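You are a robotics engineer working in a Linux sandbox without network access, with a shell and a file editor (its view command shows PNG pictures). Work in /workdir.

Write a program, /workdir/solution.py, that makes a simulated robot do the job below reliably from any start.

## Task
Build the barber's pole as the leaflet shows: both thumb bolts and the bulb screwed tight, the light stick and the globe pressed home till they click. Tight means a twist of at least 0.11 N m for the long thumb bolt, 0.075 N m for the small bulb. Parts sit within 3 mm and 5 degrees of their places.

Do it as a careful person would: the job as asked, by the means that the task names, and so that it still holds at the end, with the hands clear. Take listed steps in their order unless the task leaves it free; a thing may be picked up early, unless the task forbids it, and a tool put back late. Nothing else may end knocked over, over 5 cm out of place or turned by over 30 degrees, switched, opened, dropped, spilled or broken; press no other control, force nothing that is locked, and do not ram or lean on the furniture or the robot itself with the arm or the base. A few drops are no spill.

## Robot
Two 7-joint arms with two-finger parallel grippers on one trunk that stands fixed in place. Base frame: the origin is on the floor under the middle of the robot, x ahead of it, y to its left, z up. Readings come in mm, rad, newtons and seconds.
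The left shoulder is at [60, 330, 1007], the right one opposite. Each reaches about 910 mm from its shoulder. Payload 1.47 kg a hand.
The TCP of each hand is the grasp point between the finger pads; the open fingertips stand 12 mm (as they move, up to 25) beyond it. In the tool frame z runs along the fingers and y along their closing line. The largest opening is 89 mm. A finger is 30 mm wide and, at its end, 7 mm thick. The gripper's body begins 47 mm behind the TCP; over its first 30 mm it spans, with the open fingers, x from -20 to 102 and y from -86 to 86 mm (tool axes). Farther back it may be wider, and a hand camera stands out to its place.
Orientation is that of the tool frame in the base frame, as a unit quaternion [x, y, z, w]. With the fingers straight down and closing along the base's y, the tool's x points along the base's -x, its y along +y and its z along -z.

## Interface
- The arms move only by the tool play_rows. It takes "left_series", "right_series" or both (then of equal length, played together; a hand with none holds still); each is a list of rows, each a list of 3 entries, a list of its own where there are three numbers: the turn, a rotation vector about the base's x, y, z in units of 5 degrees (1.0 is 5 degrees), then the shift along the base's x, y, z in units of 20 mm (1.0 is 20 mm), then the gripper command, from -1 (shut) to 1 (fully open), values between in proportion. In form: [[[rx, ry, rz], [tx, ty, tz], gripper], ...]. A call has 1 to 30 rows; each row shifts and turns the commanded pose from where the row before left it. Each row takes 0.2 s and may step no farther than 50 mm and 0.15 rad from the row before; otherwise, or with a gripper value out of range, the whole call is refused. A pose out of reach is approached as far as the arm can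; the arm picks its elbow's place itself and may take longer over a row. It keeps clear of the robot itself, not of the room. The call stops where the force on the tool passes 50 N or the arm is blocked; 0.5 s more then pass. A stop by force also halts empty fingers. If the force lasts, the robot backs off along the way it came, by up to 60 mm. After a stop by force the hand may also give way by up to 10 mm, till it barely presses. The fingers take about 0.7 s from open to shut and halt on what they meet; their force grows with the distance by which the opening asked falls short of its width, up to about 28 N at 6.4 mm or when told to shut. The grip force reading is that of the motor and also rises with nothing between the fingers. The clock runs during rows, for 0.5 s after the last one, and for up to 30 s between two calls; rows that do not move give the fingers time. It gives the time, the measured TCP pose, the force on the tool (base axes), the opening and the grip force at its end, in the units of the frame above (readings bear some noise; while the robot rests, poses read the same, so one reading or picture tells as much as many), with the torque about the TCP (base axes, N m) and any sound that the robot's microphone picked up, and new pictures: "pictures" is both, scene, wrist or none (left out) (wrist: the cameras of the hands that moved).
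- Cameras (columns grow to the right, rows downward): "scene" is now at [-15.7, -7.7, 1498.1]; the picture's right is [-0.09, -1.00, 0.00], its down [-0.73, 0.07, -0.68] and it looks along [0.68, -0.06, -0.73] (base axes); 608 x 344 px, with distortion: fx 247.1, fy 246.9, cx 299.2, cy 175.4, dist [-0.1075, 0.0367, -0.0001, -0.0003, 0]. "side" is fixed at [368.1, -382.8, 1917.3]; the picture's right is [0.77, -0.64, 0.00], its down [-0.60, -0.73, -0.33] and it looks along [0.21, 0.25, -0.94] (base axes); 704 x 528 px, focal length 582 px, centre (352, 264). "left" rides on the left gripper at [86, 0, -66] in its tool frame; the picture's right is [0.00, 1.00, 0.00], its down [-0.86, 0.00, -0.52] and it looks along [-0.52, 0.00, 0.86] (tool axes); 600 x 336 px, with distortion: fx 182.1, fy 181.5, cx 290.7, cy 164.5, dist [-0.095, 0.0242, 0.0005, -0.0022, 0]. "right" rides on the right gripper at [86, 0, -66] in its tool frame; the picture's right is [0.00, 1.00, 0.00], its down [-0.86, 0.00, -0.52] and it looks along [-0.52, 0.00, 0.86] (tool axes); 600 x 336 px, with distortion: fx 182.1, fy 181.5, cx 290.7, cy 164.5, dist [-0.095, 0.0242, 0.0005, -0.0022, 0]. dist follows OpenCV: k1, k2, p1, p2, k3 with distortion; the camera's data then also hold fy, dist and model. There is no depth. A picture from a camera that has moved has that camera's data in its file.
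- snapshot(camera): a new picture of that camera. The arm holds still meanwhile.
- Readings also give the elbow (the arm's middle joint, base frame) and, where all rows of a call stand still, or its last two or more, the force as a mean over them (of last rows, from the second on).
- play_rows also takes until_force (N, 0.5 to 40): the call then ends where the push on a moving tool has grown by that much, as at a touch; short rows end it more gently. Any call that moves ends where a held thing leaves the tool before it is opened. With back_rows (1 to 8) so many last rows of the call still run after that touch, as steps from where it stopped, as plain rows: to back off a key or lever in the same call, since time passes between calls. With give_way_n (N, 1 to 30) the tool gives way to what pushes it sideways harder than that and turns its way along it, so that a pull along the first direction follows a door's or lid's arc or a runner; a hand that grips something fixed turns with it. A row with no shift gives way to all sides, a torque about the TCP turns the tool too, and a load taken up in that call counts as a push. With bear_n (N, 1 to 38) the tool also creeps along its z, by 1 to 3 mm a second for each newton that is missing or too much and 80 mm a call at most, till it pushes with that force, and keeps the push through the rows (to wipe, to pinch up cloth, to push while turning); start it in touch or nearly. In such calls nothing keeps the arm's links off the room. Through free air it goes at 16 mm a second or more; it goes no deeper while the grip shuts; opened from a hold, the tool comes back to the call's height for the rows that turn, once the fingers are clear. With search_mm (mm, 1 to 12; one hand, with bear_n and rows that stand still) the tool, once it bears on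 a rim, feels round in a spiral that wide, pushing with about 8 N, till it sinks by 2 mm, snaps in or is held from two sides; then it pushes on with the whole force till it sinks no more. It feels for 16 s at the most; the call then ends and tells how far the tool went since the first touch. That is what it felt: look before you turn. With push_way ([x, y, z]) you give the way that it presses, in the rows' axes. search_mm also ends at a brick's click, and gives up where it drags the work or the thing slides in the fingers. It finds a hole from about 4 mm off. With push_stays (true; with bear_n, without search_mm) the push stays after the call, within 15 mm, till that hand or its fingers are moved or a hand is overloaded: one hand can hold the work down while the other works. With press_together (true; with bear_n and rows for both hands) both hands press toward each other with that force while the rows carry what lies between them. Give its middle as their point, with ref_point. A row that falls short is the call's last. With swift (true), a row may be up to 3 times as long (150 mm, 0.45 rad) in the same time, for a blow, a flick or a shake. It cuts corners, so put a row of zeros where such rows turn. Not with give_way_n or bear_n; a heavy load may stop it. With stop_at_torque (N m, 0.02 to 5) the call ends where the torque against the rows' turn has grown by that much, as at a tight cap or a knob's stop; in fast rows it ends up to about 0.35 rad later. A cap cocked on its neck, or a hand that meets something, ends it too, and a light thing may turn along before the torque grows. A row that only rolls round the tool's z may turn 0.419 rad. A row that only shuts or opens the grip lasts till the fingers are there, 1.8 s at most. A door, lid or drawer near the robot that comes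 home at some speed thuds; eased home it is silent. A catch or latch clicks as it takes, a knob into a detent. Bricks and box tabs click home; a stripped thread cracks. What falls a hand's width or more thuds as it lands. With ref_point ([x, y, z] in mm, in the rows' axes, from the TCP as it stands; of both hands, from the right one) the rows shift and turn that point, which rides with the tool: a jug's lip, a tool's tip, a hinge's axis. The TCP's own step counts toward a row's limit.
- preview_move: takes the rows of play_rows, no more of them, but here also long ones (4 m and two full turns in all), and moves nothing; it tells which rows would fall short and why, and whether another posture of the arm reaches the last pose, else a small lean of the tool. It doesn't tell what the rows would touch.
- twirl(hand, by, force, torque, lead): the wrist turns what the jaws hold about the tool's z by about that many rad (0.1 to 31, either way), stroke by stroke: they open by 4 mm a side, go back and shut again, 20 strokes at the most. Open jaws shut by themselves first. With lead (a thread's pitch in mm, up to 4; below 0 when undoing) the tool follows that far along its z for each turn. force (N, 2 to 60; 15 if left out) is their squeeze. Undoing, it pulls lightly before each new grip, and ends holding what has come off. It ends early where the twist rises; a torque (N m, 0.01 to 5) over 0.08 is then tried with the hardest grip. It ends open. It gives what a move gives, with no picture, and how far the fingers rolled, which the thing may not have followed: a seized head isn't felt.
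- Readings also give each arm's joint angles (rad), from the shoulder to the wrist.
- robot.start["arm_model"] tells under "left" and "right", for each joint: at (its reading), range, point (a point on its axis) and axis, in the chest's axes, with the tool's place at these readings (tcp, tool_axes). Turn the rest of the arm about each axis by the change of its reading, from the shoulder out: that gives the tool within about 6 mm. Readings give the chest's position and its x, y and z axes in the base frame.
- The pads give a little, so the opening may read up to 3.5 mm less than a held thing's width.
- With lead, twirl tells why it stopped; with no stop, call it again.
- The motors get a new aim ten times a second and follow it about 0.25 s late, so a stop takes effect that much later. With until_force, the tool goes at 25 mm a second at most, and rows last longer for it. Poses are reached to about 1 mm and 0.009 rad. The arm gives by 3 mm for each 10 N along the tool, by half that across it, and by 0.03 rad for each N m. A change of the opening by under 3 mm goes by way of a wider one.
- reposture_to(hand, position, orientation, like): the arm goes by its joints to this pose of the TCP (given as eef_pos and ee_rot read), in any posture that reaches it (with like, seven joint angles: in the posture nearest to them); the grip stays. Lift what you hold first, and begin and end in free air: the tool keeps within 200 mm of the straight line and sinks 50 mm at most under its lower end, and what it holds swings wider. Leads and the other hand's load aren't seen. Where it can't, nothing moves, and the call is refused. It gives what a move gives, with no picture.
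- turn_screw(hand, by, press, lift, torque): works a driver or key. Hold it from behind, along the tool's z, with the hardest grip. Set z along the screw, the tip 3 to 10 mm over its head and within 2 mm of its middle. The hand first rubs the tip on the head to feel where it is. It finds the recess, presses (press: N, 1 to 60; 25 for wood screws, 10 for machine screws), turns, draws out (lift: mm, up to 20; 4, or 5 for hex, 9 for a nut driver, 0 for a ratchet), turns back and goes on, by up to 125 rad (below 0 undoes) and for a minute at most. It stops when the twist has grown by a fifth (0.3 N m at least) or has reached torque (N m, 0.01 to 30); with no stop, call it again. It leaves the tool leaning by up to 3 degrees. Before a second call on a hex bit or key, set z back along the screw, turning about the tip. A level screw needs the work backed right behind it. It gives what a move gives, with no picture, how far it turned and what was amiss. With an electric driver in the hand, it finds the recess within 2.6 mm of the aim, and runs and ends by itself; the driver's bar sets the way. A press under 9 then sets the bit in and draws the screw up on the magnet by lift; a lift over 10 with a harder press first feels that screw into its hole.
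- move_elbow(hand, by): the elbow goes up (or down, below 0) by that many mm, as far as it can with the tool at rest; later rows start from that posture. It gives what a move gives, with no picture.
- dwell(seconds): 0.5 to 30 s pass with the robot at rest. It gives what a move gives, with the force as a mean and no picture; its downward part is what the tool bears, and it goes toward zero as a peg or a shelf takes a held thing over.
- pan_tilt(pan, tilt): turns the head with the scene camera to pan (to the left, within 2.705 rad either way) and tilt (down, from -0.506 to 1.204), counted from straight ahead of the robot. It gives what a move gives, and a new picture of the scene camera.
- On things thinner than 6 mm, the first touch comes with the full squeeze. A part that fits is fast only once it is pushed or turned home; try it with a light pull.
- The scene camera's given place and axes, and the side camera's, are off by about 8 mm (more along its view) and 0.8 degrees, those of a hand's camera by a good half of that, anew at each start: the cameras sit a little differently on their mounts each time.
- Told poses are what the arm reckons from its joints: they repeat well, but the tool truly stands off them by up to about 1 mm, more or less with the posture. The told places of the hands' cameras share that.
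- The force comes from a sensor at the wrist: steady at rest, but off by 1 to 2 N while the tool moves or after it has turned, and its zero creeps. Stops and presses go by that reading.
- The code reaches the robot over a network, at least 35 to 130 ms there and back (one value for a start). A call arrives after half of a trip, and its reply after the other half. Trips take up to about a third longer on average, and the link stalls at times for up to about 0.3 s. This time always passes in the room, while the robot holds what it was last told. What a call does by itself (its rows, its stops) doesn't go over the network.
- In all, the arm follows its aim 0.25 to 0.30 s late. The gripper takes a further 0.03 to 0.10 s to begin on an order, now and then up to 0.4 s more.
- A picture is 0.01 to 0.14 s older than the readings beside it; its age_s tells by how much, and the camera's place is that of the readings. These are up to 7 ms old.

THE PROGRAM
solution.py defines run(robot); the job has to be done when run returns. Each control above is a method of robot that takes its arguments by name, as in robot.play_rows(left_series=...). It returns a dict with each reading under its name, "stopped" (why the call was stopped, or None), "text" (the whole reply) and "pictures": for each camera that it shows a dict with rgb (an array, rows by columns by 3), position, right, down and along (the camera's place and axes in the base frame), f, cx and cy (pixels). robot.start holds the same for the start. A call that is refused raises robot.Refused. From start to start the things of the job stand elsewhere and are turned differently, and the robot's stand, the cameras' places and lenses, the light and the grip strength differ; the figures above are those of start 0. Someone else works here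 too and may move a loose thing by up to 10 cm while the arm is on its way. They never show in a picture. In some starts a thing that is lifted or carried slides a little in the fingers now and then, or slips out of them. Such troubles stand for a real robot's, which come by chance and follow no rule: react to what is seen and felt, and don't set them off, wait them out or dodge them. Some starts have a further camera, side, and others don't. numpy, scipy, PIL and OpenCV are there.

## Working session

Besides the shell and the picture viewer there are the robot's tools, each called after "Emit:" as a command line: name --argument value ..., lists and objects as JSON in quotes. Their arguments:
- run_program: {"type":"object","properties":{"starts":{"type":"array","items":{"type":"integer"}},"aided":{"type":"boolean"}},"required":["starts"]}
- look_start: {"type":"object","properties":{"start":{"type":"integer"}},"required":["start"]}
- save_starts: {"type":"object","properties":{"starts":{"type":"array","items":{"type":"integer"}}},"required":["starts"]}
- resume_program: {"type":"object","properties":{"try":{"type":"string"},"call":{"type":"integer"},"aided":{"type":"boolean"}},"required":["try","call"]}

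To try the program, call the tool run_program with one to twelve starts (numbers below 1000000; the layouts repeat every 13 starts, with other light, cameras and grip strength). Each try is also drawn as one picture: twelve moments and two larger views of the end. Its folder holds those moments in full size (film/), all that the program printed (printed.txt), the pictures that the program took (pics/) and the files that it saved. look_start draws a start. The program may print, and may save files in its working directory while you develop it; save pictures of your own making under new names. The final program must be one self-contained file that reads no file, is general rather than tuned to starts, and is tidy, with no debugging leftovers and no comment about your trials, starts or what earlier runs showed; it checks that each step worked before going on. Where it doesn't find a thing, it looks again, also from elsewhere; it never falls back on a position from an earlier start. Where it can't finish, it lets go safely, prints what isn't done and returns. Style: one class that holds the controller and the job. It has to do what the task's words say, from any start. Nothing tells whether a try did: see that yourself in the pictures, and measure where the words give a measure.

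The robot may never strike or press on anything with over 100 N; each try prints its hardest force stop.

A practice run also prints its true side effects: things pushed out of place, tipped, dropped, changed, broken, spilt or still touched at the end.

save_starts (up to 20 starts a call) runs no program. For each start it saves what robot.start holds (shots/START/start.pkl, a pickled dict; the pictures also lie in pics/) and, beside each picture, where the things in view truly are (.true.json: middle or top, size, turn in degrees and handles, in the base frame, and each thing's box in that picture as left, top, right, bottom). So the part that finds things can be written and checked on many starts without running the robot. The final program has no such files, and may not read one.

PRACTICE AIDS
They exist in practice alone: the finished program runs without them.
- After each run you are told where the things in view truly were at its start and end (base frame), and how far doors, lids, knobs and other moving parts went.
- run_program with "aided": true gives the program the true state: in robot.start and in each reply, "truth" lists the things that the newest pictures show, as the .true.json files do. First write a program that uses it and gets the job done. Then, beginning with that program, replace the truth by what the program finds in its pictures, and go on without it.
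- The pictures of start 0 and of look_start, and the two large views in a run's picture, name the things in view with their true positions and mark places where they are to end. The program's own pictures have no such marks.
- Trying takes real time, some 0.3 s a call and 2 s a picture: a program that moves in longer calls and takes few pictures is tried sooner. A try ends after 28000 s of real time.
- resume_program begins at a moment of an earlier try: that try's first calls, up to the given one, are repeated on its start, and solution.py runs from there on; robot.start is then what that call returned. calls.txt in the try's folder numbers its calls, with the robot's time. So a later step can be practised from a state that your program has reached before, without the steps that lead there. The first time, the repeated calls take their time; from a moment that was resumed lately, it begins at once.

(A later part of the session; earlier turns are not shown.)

View /workdir/runs/039_start188/film.png

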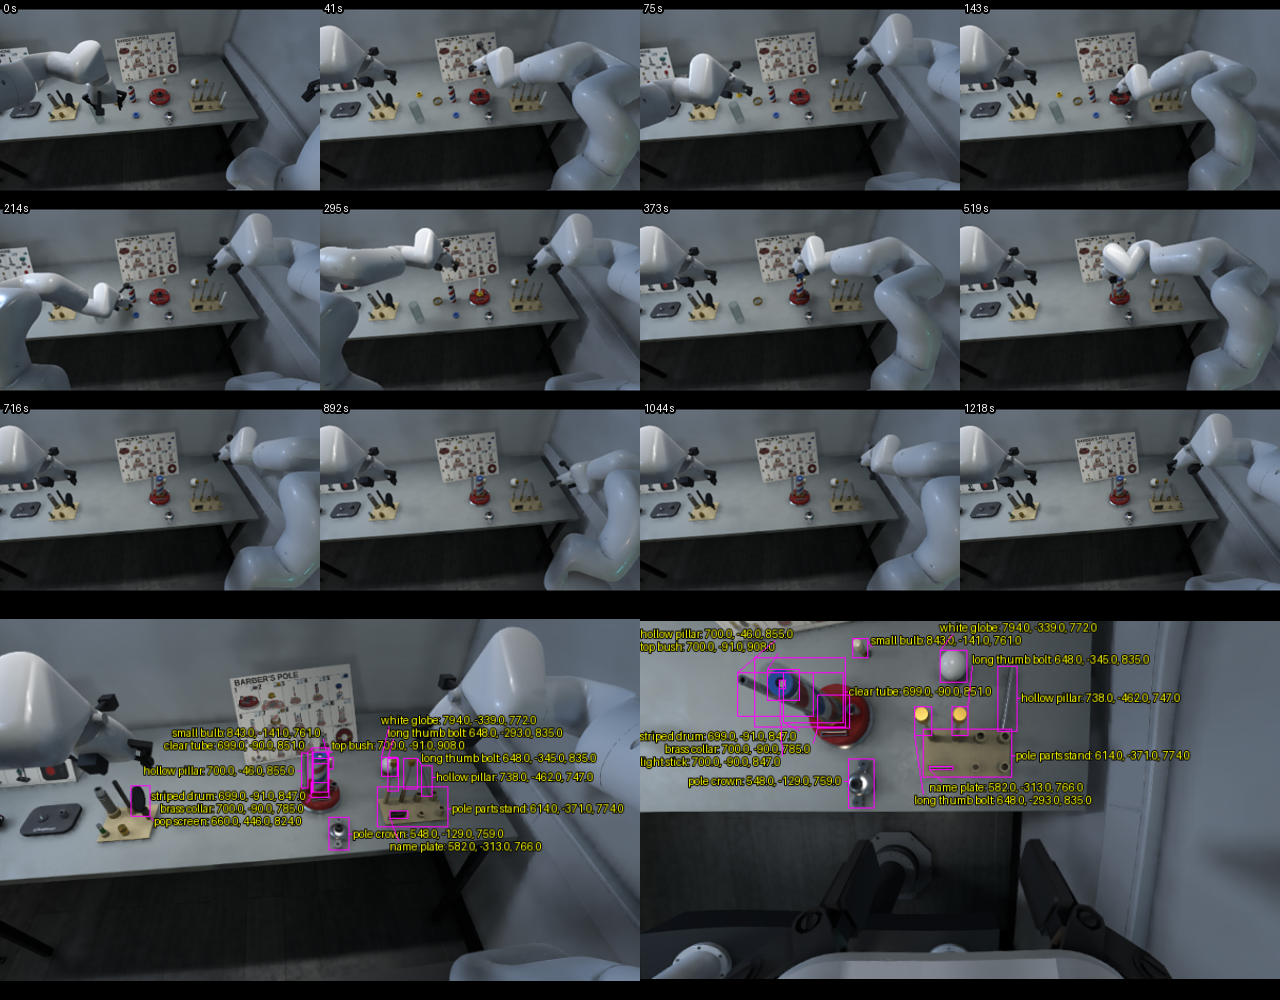

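```bash
cd /workdir && python - <<'E'
import cv2,numpy as np
d='runs/039_start188/pics/'
ims=[cv2.resize(cv2.imread(d+f'{n}_right.png'),None,fx=1.5,fy=1.5,interpolation=cv2.INTER_CUBIC) for n in (412,425,435,439,591,596)]
cv2.imwrite('v/a.png',np.vstack([np.hstack(ims[i:i+2]) for i in (0,2,4)]))
E
cat m/01_shapes.py | head -150
```

```text
# Shapes are lists of solids (kind, x, y, bottom, top, a, b), in mm from the middle of a thing's foot,
# with x toward its back. A box has half sides a and b; the others are round, with radius a and bore b.
SHAPES = {
    'base': [('rod', 0, 0, 10, 36, 62, 0), ('rod', 0, 0, 37, 39.5, 22.4, 0), ('rod', 0, 0, 43, 58, 10.9, 8),
             ('rod', 0, 45, 36, 58, 10.9, 8), ('rod', 0, -45, 36, 58, 10.9, 8),
             ('box', -45, 0, 36, 44, 6, 29.2), ('box', -45, 0, 36, 44, 2.8, 25.8)],
    'rack': [('box', 0, 0, 0, 9, 52, 97.5), ('rod', 33, 78, 9, 69, 6.5, 0), ('rod', 33, 26, 9, 69, 6.5, 0),
             ('rod', 33, -26, 9, 40, 11, 0), ('rod', 33, -78, 9, 40, 11, 0), ('rod', -31, -78, 9, 39, 11, 0),
             ('rod', -31, -18, 9, 21, 10.3, 6.6), ('box', -33, 58, 9, 19, 4.5, 28.8)],
    'leaflet': [('box', 158, 0, -1, 0, 150, 210), ('rod', 52, -160.5, 0, 0.1, 33.5, 13)],
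    'ring': [('rod', 0, 0, 0, 5, 19.4, 11.2), ('rod', 0, 0, 5, 20, 15.7, 10.9)],
    'stick': [('rod', 0, 0, 0, 124, 6.9, 0), ('rod', 0, 0, 127.8, 128, 5.55, 0)],
    'drum': [('rod', 0, 0, 0, 118, 18.8, 16.5)],
    'bush': [('rod', 0, 0, 0, 6, 16.4, 7.5), ('rod', 0, 0, 6, 16, 18.7, 7.4)],
    'tube': [('glass', 0, 0, 0, 150, 24.6, 0)],
    'collar': [('rod', 0, 0, 0, 18, 28.8, 26.3)],
    'pillar': [('steel', 0, 0, 0, 142, 6.5, 4.15)],
    'crown': [('rod', 0, 0, 0, 14, 28.8, 0), ('rod', 0, 0, 24, 38, 11.5, 7.1),
              ('rod', 0, 45, 0, 14.5, 11.6, 4.2), ('rod', 0, -45, 0, 14.5, 11.6, 4.2)],
    'bolt': [('rod', 0, 0, 0, 155, 3, 0), ('rod', 0, 0, 155, 173, 9, 0)],
    'bulb': [('rod', 0, 0, 0, 14, 6, 0), ('ball', 0, 0, 13.5, 41, 10.8, 0), ('rod', 0, 0, 41, 42.5, 8, 0)],
    'globe': [('rod', 0, 0, 0, 12, 15.8, 0), ('ball', 0, 0, 9, 65, 28.1, 0)],
    'plate': [('box', 0, 0, 0, 34, 1.7, 25)],
}

# Where the rack keeps its parts.
RACKED = {'stick': (-31, -78, 9), 'pillar 1': (33, -78, 9), 'pillar 2': (33, -26, 9),
          'bolt 1': (33, 26, 9), 'bolt 2': (33, 78, 9), 'plate': (-33, 58, 9)}

# The tilts at which a fallen part may lie, where that is not only on its side.
FALLEN = {'ring': (104, 180), 'bush': (90, 180), 'crown': (), 'bolt': (87.4,), 'globe': (81.5, 102, 122.5, 144, 161, 180)}
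REVERSIBLE = ('drum', 'tube', 'collar', 'pillar')

# A circle (radius, height) on each loose thing, and its colour against the table: log red, blue and brightness.
TINTS = {'base': (33, 36, 0.62, 0, -0.6), 'rack': (12, 9, 0.11, -0.23, 0.1), 'collar': (27.7, 14, 0.12, -0.38, -0.1),
         'drum': (17.7, 118, 0.03, 0, 0.2), 'ring': (13.5, 18, 0.15, -0.68, 0.2), 'bush': (13, 16, -0.3, 0.45, -0.3),
         'crown': (19, 22, 0, 0.02, -0.15), 'globe': (12, 40, 0.02, 0, 0.5), 'tube': (8, 75, -0.05, 0, -0.15),
         'bulb': (4, 32, 0.06, -0.13, 0.5)}
FALLEN_TINTS = {'bolt': (4, 164, 0.16, -0.65, 0), 'bulb': (3, 7, 0.16, -0.55, -0.1), 'globe': (14, 3, 0.12, -0.42, 0),
                'ring': TINTS['ring'], 'bush': TINTS['bush'], 'collar': TINTS['collar']}

# The leaflet's steps in their order.
# width, opening: of the fingers on the part and around it; hold: where they take it, above its foot;
# low: the lowest that they may come on it; lean: of the tool, if there is a choice;
# seat: where the part's foot comes to rest, in the base's axes; mouth: the height at which it first meets the pole;
# slack: within this of its seat nothing can catch it; fall: how far it slides by itself, where fingers can't follow.
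Step = namedtuple('Step', 'width opening hold low lean seat mouth slack fall', defaults=[0])
STEPS = {
    'ring': Step(33, 52, 13, 5, 30, (0, 0, 43), 58, 7),
    'stick': Step(14, 30, 117, 0, 30, (0, 0, 43), 63, 9),
    'drum': Step(38, 52, 104, 0, 30, (0, 0, 48), 171, 7),
    'bush': Step(38, 52, 11, 6, 30, (0, 0, 160), 171, 3),
    'tube': Step(50, 66, 135, 0, 30, (0, 0, 36), 176, 1.5),
    'collar': Step(59, 75, 9, 3, 65, (0, 0, 36), 186, 8, 31),
    'pillar 1': Step(14, 28, 134, 0, 30, (0, 45, 44), 58, 7),
    'pillar 2': Step(14, 28, 134, 0, 30, (0, -45, 44), 58, 7),
    'crown': Step(23, 62, 31, 25, 30, (0, 0, 180), 186, 2.5),
    'bolt 1': Step(20, 34, 160, 0, 30, (0, 45, 43), 195, 8, 17),
    'bolt 2': Step(20, 34, 160, 0, 30, (0, -45, 43), 195, 8, 17),
    'bulb': Step(22.6, 40, 30, 19, 30, (0, 0, 210), 218, 4),
    'globe': Step(56, 74, 37, 0, 30, (0, 0, 204), 248, 8),
    'plate': Step(50, 66, 26, 11, 60, (-45, 0, 36), 44, 4),
}
FROM_THE_SIDE = ('collar', 'plate')
TURNED = ('crown', 'plate')
CLICKING = ('stick', 'globe')
STEADY = ('drum', 'tube', 'crown', 'globe')

# How well the edges of a lost or a seated part must match, where they are fainter or more easily mistaken than most.
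FOUND_SCORE = {'bulb': 0.32, 'plate': 0.58}
SEATED_SCORE = {'crown': 0.27, 'tube': 0.27, 'plate': 0.44}

# turns, sink: from resting to tight; tips: the fingertips' height on the part; tight: N m.
Thread = namedtuple('Thread', 'turns sink tips tight')
THREADS = {'bolt 1': Thread(4, 4, 161, 0.11), 'bolt 2': Thread(4, 4, 161, 0.11), 'bulb': Thread(2, 5, 19, 0.075)}
```

View /workdir/v/a.png

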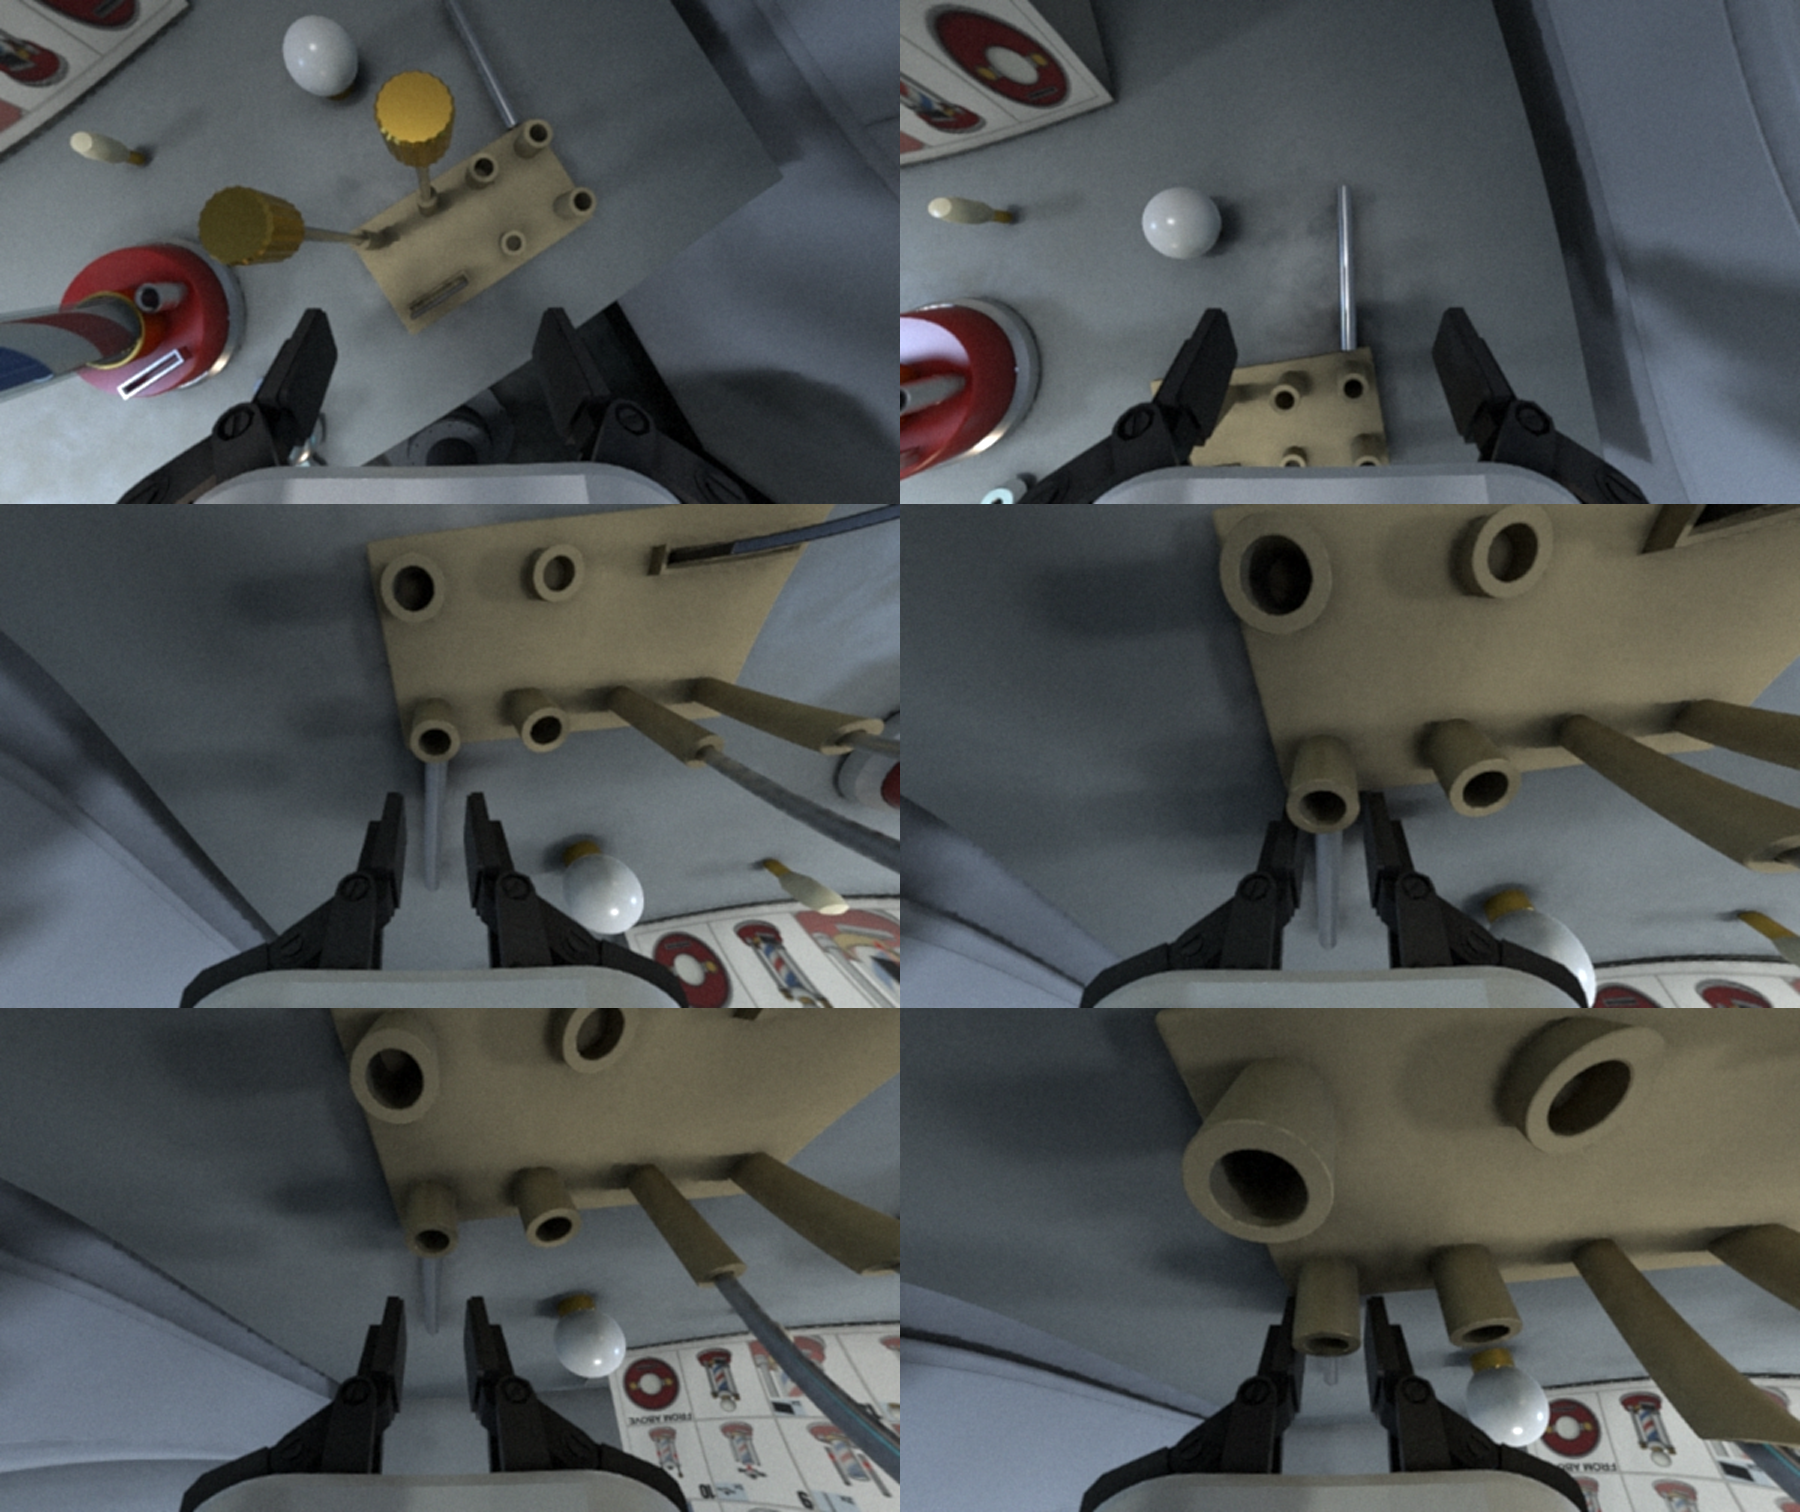

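```bash
cd /workdir && cat m/00_head.py m/02_util.py m/10_motion.py
```

```text
"""Build the barber's pole: find the parts with the hand cameras, then fit them by sight and feel.

Lengths are in mm and angles in degrees, but for joint angles. A pose is a pair (place, axes).
"""
from collections import namedtuple
from contextlib import suppress
from functools import cache, partial
from itertools import islice, product
from types import SimpleNamespace

import cv2
import numpy as np
from scipy.optimize import least_squares
from scipy.spatial.distance import cdist
from scipy.spatial.transform import Rotation

HANDS = ('left', 'right')
X, Y, UP = np.eye(3)
ROUGH_TABLE_HEIGHT = 740.0
TABLE_BEFORE_BASE = 195.0
WALL_RIGHT_OF_BASE = 645.0
CAMERA_IN_TOOL = np.array([86.0, 0.0, -66.0])
PARKED = np.array([450.0, 0.0, 80.0])
CROSSING = 170.0
FULLY_OPEN = 89.0
CELL = 2.0

# Least and greatest joint angles: the elbow stays up, clear of the furniture, and the wrist doesn't flip.
SAFE_JOINTS = (-3, -1, -0.3, 0.72, -2.2, -3, -3), (3, 3, 0.3, 3.2, 2.2, 3, 3)


def turn(axis, degrees):
    return Rotation.from_rotvec(np.radians(degrees) * np.asarray(axis, float)).as_matrix()


def tool_axes(yaw, lean):
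    """Fingers down and leaning toward the heading yaw, with the camera on that side."""
    return turn(UP, yaw) @ turn(Y, -lean) @ np.diag([1.0, -1.0, -1.0])


def heading(way):
    return float(np.degrees(np.arctan2(way[1], way[0])))


def wrap(degrees, period=360):
    return (degrees + period / 2) % period - period / 2


def norm(vectors):
    return np.linalg.norm(vectors, axis=-1)


def fingertip(gap):
    """How far the fingertips stand beyond the TCP at this opening."""
    return np.sqrt(55 ** 2 - (gap / 2 - 9) ** 2) - 30


def shifted(pose, step):
    """A pose (place, axes) after a shift in mm and a turn in degrees, both in its own axes."""
    place, axes = pose
    return place + axes @ step[:3], axes @ turn(step[3:], 1)


def moved(pose, way):
    return pose[0] + way, pose[1]


def raised(pose, z):
    return moved(pose, max(0.0, z - pose[0][2]) * UP)


def chain(frame, pose):
    """A pose given in a frame, as a pose in the room."""
    return frame[0] + frame[1] @ pose[0], frame[1] @ pose[1]


def relative(frame, pose):
    """A pose in the room, as seen from a frame."""
    return (pose[0] - frame[0]) @ frame[1], frame[1].T @ pose[1]


def alike(pose, other):
    return norm(pose[0] - other[0]) < 15 and np.trace(pose[1].T @ other[1]) > 2.9


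def grid(**spans):
    """All steps within the given (reach, pitch) along x, y, z and about them (a, b, c)."""
    values = [np.arange(-spans[k][0], spans[k][0] + 1e-6, spans[k][1]) if k in spans else [0.0] for k in 'xyzabc']
    return np.array(list(product(*values)))


def flat_steps(axes, steps):
    """Steps given in the room's axes, as steps in these axes."""
    return np.hstack([steps[:, :3] @ axes, steps[:, 3:] @ axes])


def displaced(shape, x, y, z):
    return [(kind, u + x, v + y, bottom + z, top + z, a, b) for kind, u, v, bottom, top, a, b in shape]


def upright(pose):
    return pose[1][2, 2] > 0.99


def kind_of(name):
    return name.split()[0]


def shape_of(name, x=0, y=0, z=0):
    return displaced(SHAPES[kind_of(name)], x, y, z)


def height_of(name):
    return max(solid[4] for solid in shape_of(name))


def radius_of(name):
    return max(norm((x, y)) + max(a, b) for _, x, y, _, _, a, b in shape_of(name))


def sides_of(name):
    return (0, 180) if name == 'plate' else range(0, 360, 10)


def tilts_of(name):
    return FALLEN.get(kind_of(name), (90,))


def resting(shape, axes):
    """The stance (height of its origin, axes) of a shape that rests on the table."""
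    rise, tipped = axes[2, 2], norm(axes[:2, 2])
    return max(np.hypot(a * tipped, (top - bottom) / 2 * rise) - (top + bottom) / 2 * rise if kind == 'ball'
               else a * tipped - min(top * rise, bottom * rise) for kind, _, _, bottom, top, a, _ in shape), axes


def posts(shape, pose):
    """Upright cylinders (x, y, top, radius) that cover a shape."""
    place, axes = pose
    tipped = norm(axes[:2, 2])
    rows = []
    for kind, x, y, bottom, top, a, b in shape:
        if kind == 'box':
            line = np.linspace((x, y + a - b, top), (x, y - a + b, top), 7)
        else:
            line = np.linspace((x, y, top), (x, y, bottom), 1 + round(tipped * (top - bottom) / 8))
        rows += [(*(place + axes @ point + a * tipped * UP), a) for point in line]
    return rows


@cache
def gripper_balls(gap):
    """Balls (x, y, z, radius) in the tool's axes that cover the fingers, their links, the body and the camera."""
    y, tip = gap / 2, fingertip(gap)
    bars = [((x, y + 3.5, tip - 3.5, 3.5), (x, y + 5.5, tip - 36, 5.5)) for x in (-11, 0, 11)]
    for x in (-8, 8):
        knuckle = (x, y + 28, tip - 63, 12)
        bars += [((x, y + 11, tip - 46, 10), knuckle), (knuckle, (x, 40, -95, 13))]
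    bars += [((0, 15, -67, 20), (0, 25, -90, 22)), ((0, 15, -115, 38), (0, 0, -150, 42)),
             ((0, 0, -150, 44), (0, 0, -270, 48)), ((86, 0, -74, 17), (86, 25, -74, 17)),
             ((86, 10, -80, 20), (35, 10, -140, 22)), ((21, 0, -53, 7.5), (21, 25, -53, 7.5)),
             ((-42, 0, -94, 15), (-42, 30, -94, 15)), ((-33, 15, -105, 22), (-33, 15, -150, 22))]
    balls = np.vstack([np.linspace(*bar, 6) for bar in bars])
    return np.vstack([balls, balls * (1, -1, 1, 1)])


def solid_edges(solid, eye, pitch):
    """Points and directions along the rims and flanks of one solid, pitch rad apart as seen from eye."""
    kind, x, y, bottom, top, a, b = solid
    middle = np.array([x, y, 0.0])

    def line(start, end, least=1):
        near, far = norm(start - eye), norm(end - eye)
        count = int(np.clip(norm((start - eye) / near - (end - eye) / far) / pitch, least, 24))
        share = (np.arange(count)[:, None] + 0.5) / count
        share = share * near / (share * near + (1 - share) * far)
        return start + share * (end - start), np.tile((end - start) / norm(end - start), (count, 1))

    def loop(centre, u, v):
        count = int(np.clip(2 * np.pi * norm(u) / norm(centre - eye) / pitch, 10, 60))
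        angle = np.linspace(0, 2 * np.pi, count, endpoint=False)[:, None]
        return centre + np.cos(angle) * u + np.sin(angle) * v, (np.cos(angle) * v - np.sin(angle) * u) / norm(u)

    if kind == 'box':
        corners = middle + np.array([(a, b, top), (-a, b, top), (-a, -b, top), (a, -b, top)])
        tall = top - bottom > 20
        edges = [line(corners[k - 1], corners[k], 1 if tall else 10) for k in range(4)]
        face = corners[(corners[:, 0] > x) == (eye[0] > x)]
        feet = face - (top - bottom) * UP
        return edges + [line(*feet), *map(line, face, feet)] if tall else edges
    if kind == 'ball':
        centre, size = middle + UP * (bottom + top) / 2, np.array([a, a, (top - bottom) / 2])
        sight = (eye - centre) / size
        u, v = np.linalg.svd(sight[None])[2][1:] * np.sqrt(max(1 - 1 / (sight @ sight), 0.01))
        return [loop(centre + size * sight / (sight @ sight), size * u, size * v)]
    edges = [loop(middle + z * UP, r * X, r * Y) for z, r in ((top, a), (top, b), (bottom, a)) if r]
    away = norm((eye - middle)[:2])
    if away > 1.2 * a and top - bottom > 8:
        gleam = [22] if kind == 'steel' and abs(eye[2] - (bottom + top) / 2) < away else []
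        for side, angle in product((-1, 1), [np.degrees(np.arccos(a / away))] + gleam):
            flank = middle + a * turn(UP, heading(eye - middle) + side * angle) @ X
            edges.append(line(flank + bottom * UP, flank + top * UP))
    return edges


def outline(shape, eye, behind=(), pitch=0.01):
    """The edges of a shape that eye can see, all in the shape's axes. The solids in behind only hide edges."""
    points, ways = map(np.vstack, zip(*(edge for solid in shape for edge in solid_edges(solid, eye, pitch))))
    sight = eye - points
    sight[np.abs(sight) < 1e-3] = 1e-3
    seen = np.ones(len(points), bool)
    for kind, x, y, bottom, top, a, b in [*shape, *behind]:
        if kind == 'box':
            corners = np.array([[(x - a, y - b, bottom)], [(x + a, y + b, top)]]) + [[[0.3]], [[-0.3]]]
            enters, leaves = np.sort((corners - points) / sight, axis=0).clip(0, 1)
            seen &= enters.max(1) >= leaves.min(1)
        if kind in ('glass', 'box'):
            continue
        inset = (0.3 * (top - bottom), 0.1 * a) if kind == 'ball' else (0.5, 0.3)
        span = np.sort((np.array([[bottom + inset[0]], [top - inset[0]]]) - points[:, 2]) / sight[:, 2], axis=0)
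        span = span.clip(0, 1)
        flat = points[:, :2] - (x, y)
        nearest = np.clip(-(flat * sight[:, :2]).sum(1) / (norm(sight[:, :2]) ** 2 + 1e-9), *span)
        off_axis = norm(flat + np.array([nearest, *span])[..., None] * sight[:, :2])
        seen &= (span[1] <= span[0]) | (off_axis[0] > a - inset[1]) | (off_axis.max(0) < b)
    return points[seen], ways[seen]


def grain(image, sharpen=1):
    """The edges of an image as vectors of the doubled angle, 1 long at most."""
    du, dv = (cv2.Scharr(image, -1, *way, scale=1 / 32) for way in ((1, 0), (0, 1)))
    uu, vv, uv = (np.einsum('ijk,ijk->ij', *pair) for pair in ((du, du), (dv, dv), (du, dv)))
    power = np.sqrt((uu + vv) * cv2.dilate(uu + vv, np.ones((sharpen, sharpen))))
    return np.dstack([uu - vv, 2 * uv]) / (power + 0.02 ** 2)[..., None]


def doubled(normals):
    u, v = normals[..., 0], normals[..., 1]
    return np.stack([u * u - v * v, 2 * u * v], -1)


def sample(image, pixels, mode=cv2.INTER_LINEAR):
    """The image at a table of pixels; zero outside it."""
    return cv2.remap(image, pixels.astype(np.float32), None, mode)


class PoleBuilder:
    """The controller and the job.

    LookupError means that a thing is not where it was thought to be, and the step begins anew.
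    RuntimeError means that the job can't go on.
    """

    def __init__(self, robot):
        self.robot = robot
        self.now = robot.start
        self.arms = {hand: self.read_arm(hand) for hand in HANDS}
        self.mount = {hand: np.zeros(6) for hand in HANDS}
        self.jaws = {hand: FULLY_OPEN for hand in HANDS}
        self.hand = HANDS[0]
        self.table = ROUGH_TABLE_HEIGHT
        self.things = {}
        self.clutter = []
        self.first_chart = None
        self.fitted = {}
        self.tightened = []
        self.tried = []
        self.held = None
        self.sounds = ''

    # ---------------------------------------------------------------- reach and room

    def read_arm(self, hand):
        model = {key: np.array(value, float) for key, value in self.now['arm_model'][hand].items()}
        chest = np.array(self.now['chest position']), np.array(self.now['chest axes']).T
        points = chest[0] + model['point'] @ chest[1].T
        low, high = (model['range'] + (0.03, -0.03)).T.clip(*SAFE_JOINTS)
        return SimpleNamespace(at=model['at'], points=points, axes=model['axis'] @ chest[1].T, shoulder=points[0],
                               low=low, high=high, tool=self.tool(hand))

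    def kinematics(self, hand, joints):
        """The tool's pose at these joint angles, and a point on each joint's axis with that axis."""
        arm = self.arms[hand]
        frame, lines = (np.zeros(3), np.eye(3)), []
        turns = Rotation.from_rotvec(arm.axes * (joints - arm.at)[:, None]).as_matrix()
        for point, axis, swing in zip(arm.points, arm.axes, turns):
            lines.append(chain(frame, (point, axis)))
            frame = chain(frame, (point - swing @ point, swing))
        return chain(frame, arm.tool), np.array(lines)

    def posture(self, hand, pose, bend=0.6):
        """Joint angles that reach this pose, or None; with the wrist bent to the side of bend if it can be."""
        joints = self.solve(hand, pose, bend)
        return self.solve(hand, pose, -bend) if joints is None else joints

    def solve(self, hand, pose, bend):
        """Work toward a pose from a posture with the elbow up and the wrist bent by this much."""
        arm = self.arms[hand]
        bearing, roll = arm.axes[0][2] * np.radians([self.bearing(hand, pose[0]), self.wrist_roll(hand, pose)])
        joints = np.array([bearing, 0.2, 0, 1.8, 0, bend, -roll])
        for _ in range(40):
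            joints = joints.clip(arm.low, arm.high)
            (place, axes), lines = self.kinematics(hand, joints)
            miss = np.r_[(pose[0] - place) / 300, Rotation.from_matrix(pose[1] @ axes.T).as_rotvec()]
            if norm(miss) < 0.002:
                return joints
            effect = np.hstack([np.cross(lines[:, 1], place - lines[:, 0]) / 300, lines[:, 1]]).T
            ease = np.array([1, 1, 0.005, 1, 1, 1, 1])
            for _ in range(2):
                step = ease * (effect.T @ np.linalg.solve(effect * ease @ effect.T + 1e-5 * np.eye(6), miss))
                ease = ease * ((joints + step).clip(arm.low, arm.high) != joints)
            joints = joints + step * min(1, 0.3 / (np.abs(step).max() + 1e-9))
        return None

    def reaches(self, hand, *poses):
        """Whether the arm gets to these poses without crossing over to the other hand."""
        side = np.sign(self.arms[hand].shoulder[1])
        return all(side * pose[0][1] > -CROSSING and self.posture(hand, pose) is not None for pose in poses)

    def aloft(self, pose, z):
        """A pose raised to height z, and leaned outward as far as it takes to be reached there."""
        place, axes = raised(pose, z)
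        hinge = turn(UP, self.bearing(self.hand, place)) @ Y
        poses = [(place, turn(hinge, -lean) @ axes) for lean in range(0, 90, 10)]
        return next((pose for pose in poses if self.reaches(self.hand, pose)), poses[0])

    def bearing(self, hand, place):
        return heading(place - self.arms[hand].shoulder)

    def distance(self, hand, place):
        return norm((place - self.arms[hand].shoulder)[:2])

    def wrist_roll(self, hand, pose):
        """How far the tool is turned from having its camera on the side away from the shoulder."""
        return wrap(heading(pose[1][:, 1]) + 90 - self.bearing(hand, pose[0]))

    def wrist_room(self, hand, pose):
        """How far the wrist is from over the shoulder; the less, the more the elbow sticks out behind."""
        return self.distance(hand, pose[0] - 270 * pose[1][:, 2])

    def nearest_hand(self, place):
        return min(HANDS, key=lambda hand: self.distance(hand, place))

    def pole(self):
        """The shape of the pole as far as it is built."""
        return SHAPES['base'] + [solid for name, seat in self.fitted.items() for solid in shape_of(name, *seat)]

    def obstacles(self, but=None):
        rows = [row for name, pose in self.things.items() if name != but
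                for row in posts(self.pole() if name == 'base' else shape_of(name), pose)]
        return np.array(rows + self.clutter).reshape(-1, 4)

    def clearance(self, pose, gap, obstacles):
        """The least distance from the gripper to the obstacles and the wall; below 0 also where it meets the table."""
        balls = gripper_balls(gap)
        centres = pose[0] + balls[:, :3] @ pose[1].T
        if (centres[:, 2] - balls[:, 3]).min() < self.table + 1:
            return -1.0
        aside = cdist(centres[:, :2], obstacles[:, :2]) - obstacles[:, 3]
        above = centres[:, 2:] - obstacles[:, 2]
        apart = np.where((aside > 0) & (above > 0), np.hypot(aside, above), np.maximum(aside, above))
        return (np.minimum(apart.min(1), self.off_wall(centres)) - balls[:, 3]).min()

    def off_wall(self, places):
        return self.in_base_axes(places[..., :2])[..., 1] + WALL_RIGHT_OF_BASE

    def floor(self, pose, balls, obstacles, margin=18):
        """The least height of the TCP at which these balls, in the tool's axes, pass over everything."""
        centres = balls[:, :3] @ pose[1].T
        aside = norm((pose[0] + centres)[:, None, :2] - obstacles[:, :2]) - obstacles[:, 3] - balls[:, 3:]
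        tops = np.where(aside < margin, obstacles[:, 2] + margin, self.table).max(1)
        return (tops + balls[:, 3] - centres[:, 2]).max()

    def headroom(self, start, end):
        """The top of the highest thing along the way."""
        obstacles = self.obstacles()
        aside = norm(np.linspace(start, end, 20)[:, None, :2] - obstacles[:, :2]).min(0) - obstacles[:, 3]
        return obstacles[aside < 130, 2].max(initial=self.table)

    def cruise_height(self):
        return self.table + max(182, *(solid[4] for solid in self.pole())) + 80

    # ---------------------------------------------------------------- moving

    def call(self, control, **arguments):
        self.now = getattr(self.robot, control)(**arguments)
        self.sounds += str(self.now.get('heard') or '')
        if self.held and self.gap() < max(self.held.width - 8, 1.2):
            name, self.things[self.held.name] = self.held.name, self.held.stand
            self.held = None
            raise LookupError(f'the {name} slipped from the fingers')

    def tool(self, hand=None):
        hand = hand or self.hand
        return np.array(self.now[f'{hand}_eef_pos']), Rotation.from_quat(self.now[f'{hand}_ee_rot']).as_matrix()

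    def load(self):
        """The pose of the held part."""
        return chain(self.tool(), self.held.pose)

    def gap(self):
        return self.now[f'{self.hand}_finger_gap']

    def row(self, way=(0, 0, 0), swing=(0, 0, 0)):
        return [[float(a) / 5 for a in swing], [float(a) / 20 for a in way], 2 * self.jaws[self.hand] / FULLY_OPEN - 1]

    def play(self, rows, **options):
        """Play rows with the working hand. Tells whether they ran to their end."""
        self.call('play_rows', **{f'{self.hand}_series': rows}, **options)
        return not self.now['stopped']

    def shift(self, way, swing=(0, 0, 0), pace=30, **options):
        count = int(np.clip(np.ceil(max(norm(way) / pace, norm(swing) / 7)), 1, 30))
        return self.play([self.row(np.divide(way, count), np.divide(swing, count))] * count, **options)

    def move(self, pose, **options):
        place, axes = self.tool()
        return self.shift(pose[0] - place, Rotation.from_matrix(pose[1] @ axes.T).as_rotvec(degrees=True), **options)

    def approach(self, pose):
        """Come to a pose among the things, ready to stop at a touch."""
        if not self.move(pose, until_force=10) or norm(self.tool()[0] - pose[0]) > 10:
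            self.shift(20 * UP)
            raise LookupError('the way is not free')

    def rise(self, z, **options):
        if z > self.tool()[0][2] + 3:
            self.move(raised(self.tool(), z), **options)

    def grip(self, gap):
        gap = float(min(gap, FULLY_OPEN))
        if gap != self.jaws[self.hand]:
            self.jaws[self.hand] = gap
            self.play([self.row()])

    def reposture(self, pose, joints):
        """Go to a pose by the joints. Tells whether the arm found a way."""
        with suppress(self.robot.Refused):
            self.call('reposture_to', hand=self.hand, position=pose[0].tolist(), like=joints.tolist(),
                      orientation=Rotation.from_matrix(pose[1]).as_quat().tolist())
            return True
        return False

    def swing_to(self, pose, bend=0.6):
        """Go through free air by the joints, which also brings the elbow back up; in stages or by rows if need be."""
        joints = self.posture(self.hand, pose, bend)
        if joints is None:
            self.move(pose, pace=40)
        elif not self.reposture(pose, joints):
            start = np.r_[self.tool()[0], self.now[f'{self.hand}_joint angles']]
            stages = [((stage[:3], self.kinematics(self.hand, stage[3:])[0][1]), stage[3:])
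                      for stage in np.linspace(start, np.r_[pose[0], joints], 5)[1:-1]]
            for stage, like in [*stages, (pose, joints)]:
                if not self.reposture(stage, like):
                    self.move(stage, pace=40)

    def hover(self, pose, z):
        """Come to height z over a pose, with the wrist bent as that pose needs it."""
        below = self.solve(self.hand, pose, -0.6)
        bent_back = below is not None and below[5] < 0 and abs(below[4]) < 1.3
        self.swing_to(self.aloft(pose, z), -0.6 if bent_back else 0.6)

    def park(self):
        self.rise(self.cruise_height())
        self.swing_to((self.arms[self.hand].shoulder + PARKED, tool_axes(0, 25)))

    def travel(self, hand, pose):
        """Bring an empty hand over a pose, above all things; the other hand makes room."""
        if hand != self.hand:
            self.park()
            self.hand = hand
        high = max(self.cruise_height(), self.headroom(self.tool()[0], pose[0]) + 40)
        self.rise(high)
        self.hover(pose, high)

    def look(self):
        picture = self.robot.snapshot(camera=self.hand)['pictures'][self.hand]
        return self.prepare(self.hand, picture, self.tool(), self.gap())

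    def look_from(self, eye, hand=None, yaw=0, roll=0, lean=None):
        """A list of the view down from this place; empty where the camera can't safely get there."""
        eye = eye + max(0, 160 - self.off_wall(eye)) * self.things['base'][1][:, 1]
        hand = hand or self.nearest_hand(eye)
        lean = min(lean or np.clip((self.distance(hand, eye) - 150) / 13, 12, 36), (self.distance(hand, eye) - 320) / 2.8)
        axes = tool_axes(self.bearing(hand, eye) + yaw, lean)
        pose = eye - axes @ CAMERA_IN_TOOL, axes @ turn(UP, roll)
        if (lean < 5 or self.clearance(pose, FULLY_OPEN, self.obstacles()) < 15
                or not self.reaches(hand, pose, raised(pose, self.cruise_height()))):
            return []
        self.travel(hand, pose)
        self.grip(FULLY_OPEN)
        if norm(self.tool()[0] - pose[0]) > 5:
            self.move(pose)
        return [self.look()]

    def look_across(self, target):
        """The idle hand's view of a place from the side, or None where that hand can't safely turn to it."""
        busy, idle = self.hand, HANDS[self.hand == HANDS[0]]
        way = target - self.arms[idle].shoulder - PARKED
        way /= norm(way)
        hinge = np.cross(way, UP)
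        pose = target - 260 * way, turn(hinge / norm(hinge), np.degrees(np.arccos(-way[2])) - 15) @ tool_axes(0, 0)
        pose = raised(pose, self.cruise_height())
        if self.clearance(pose, FULLY_OPEN, self.obstacles()) < 40 or not self.reaches(idle, pose):
            return None
        held, self.held, self.hand = self.held, None, idle
        self.swing_to(pose)
        view = self.look()
        self.park()
        self.held, self.hand = held, busy
        return view
```

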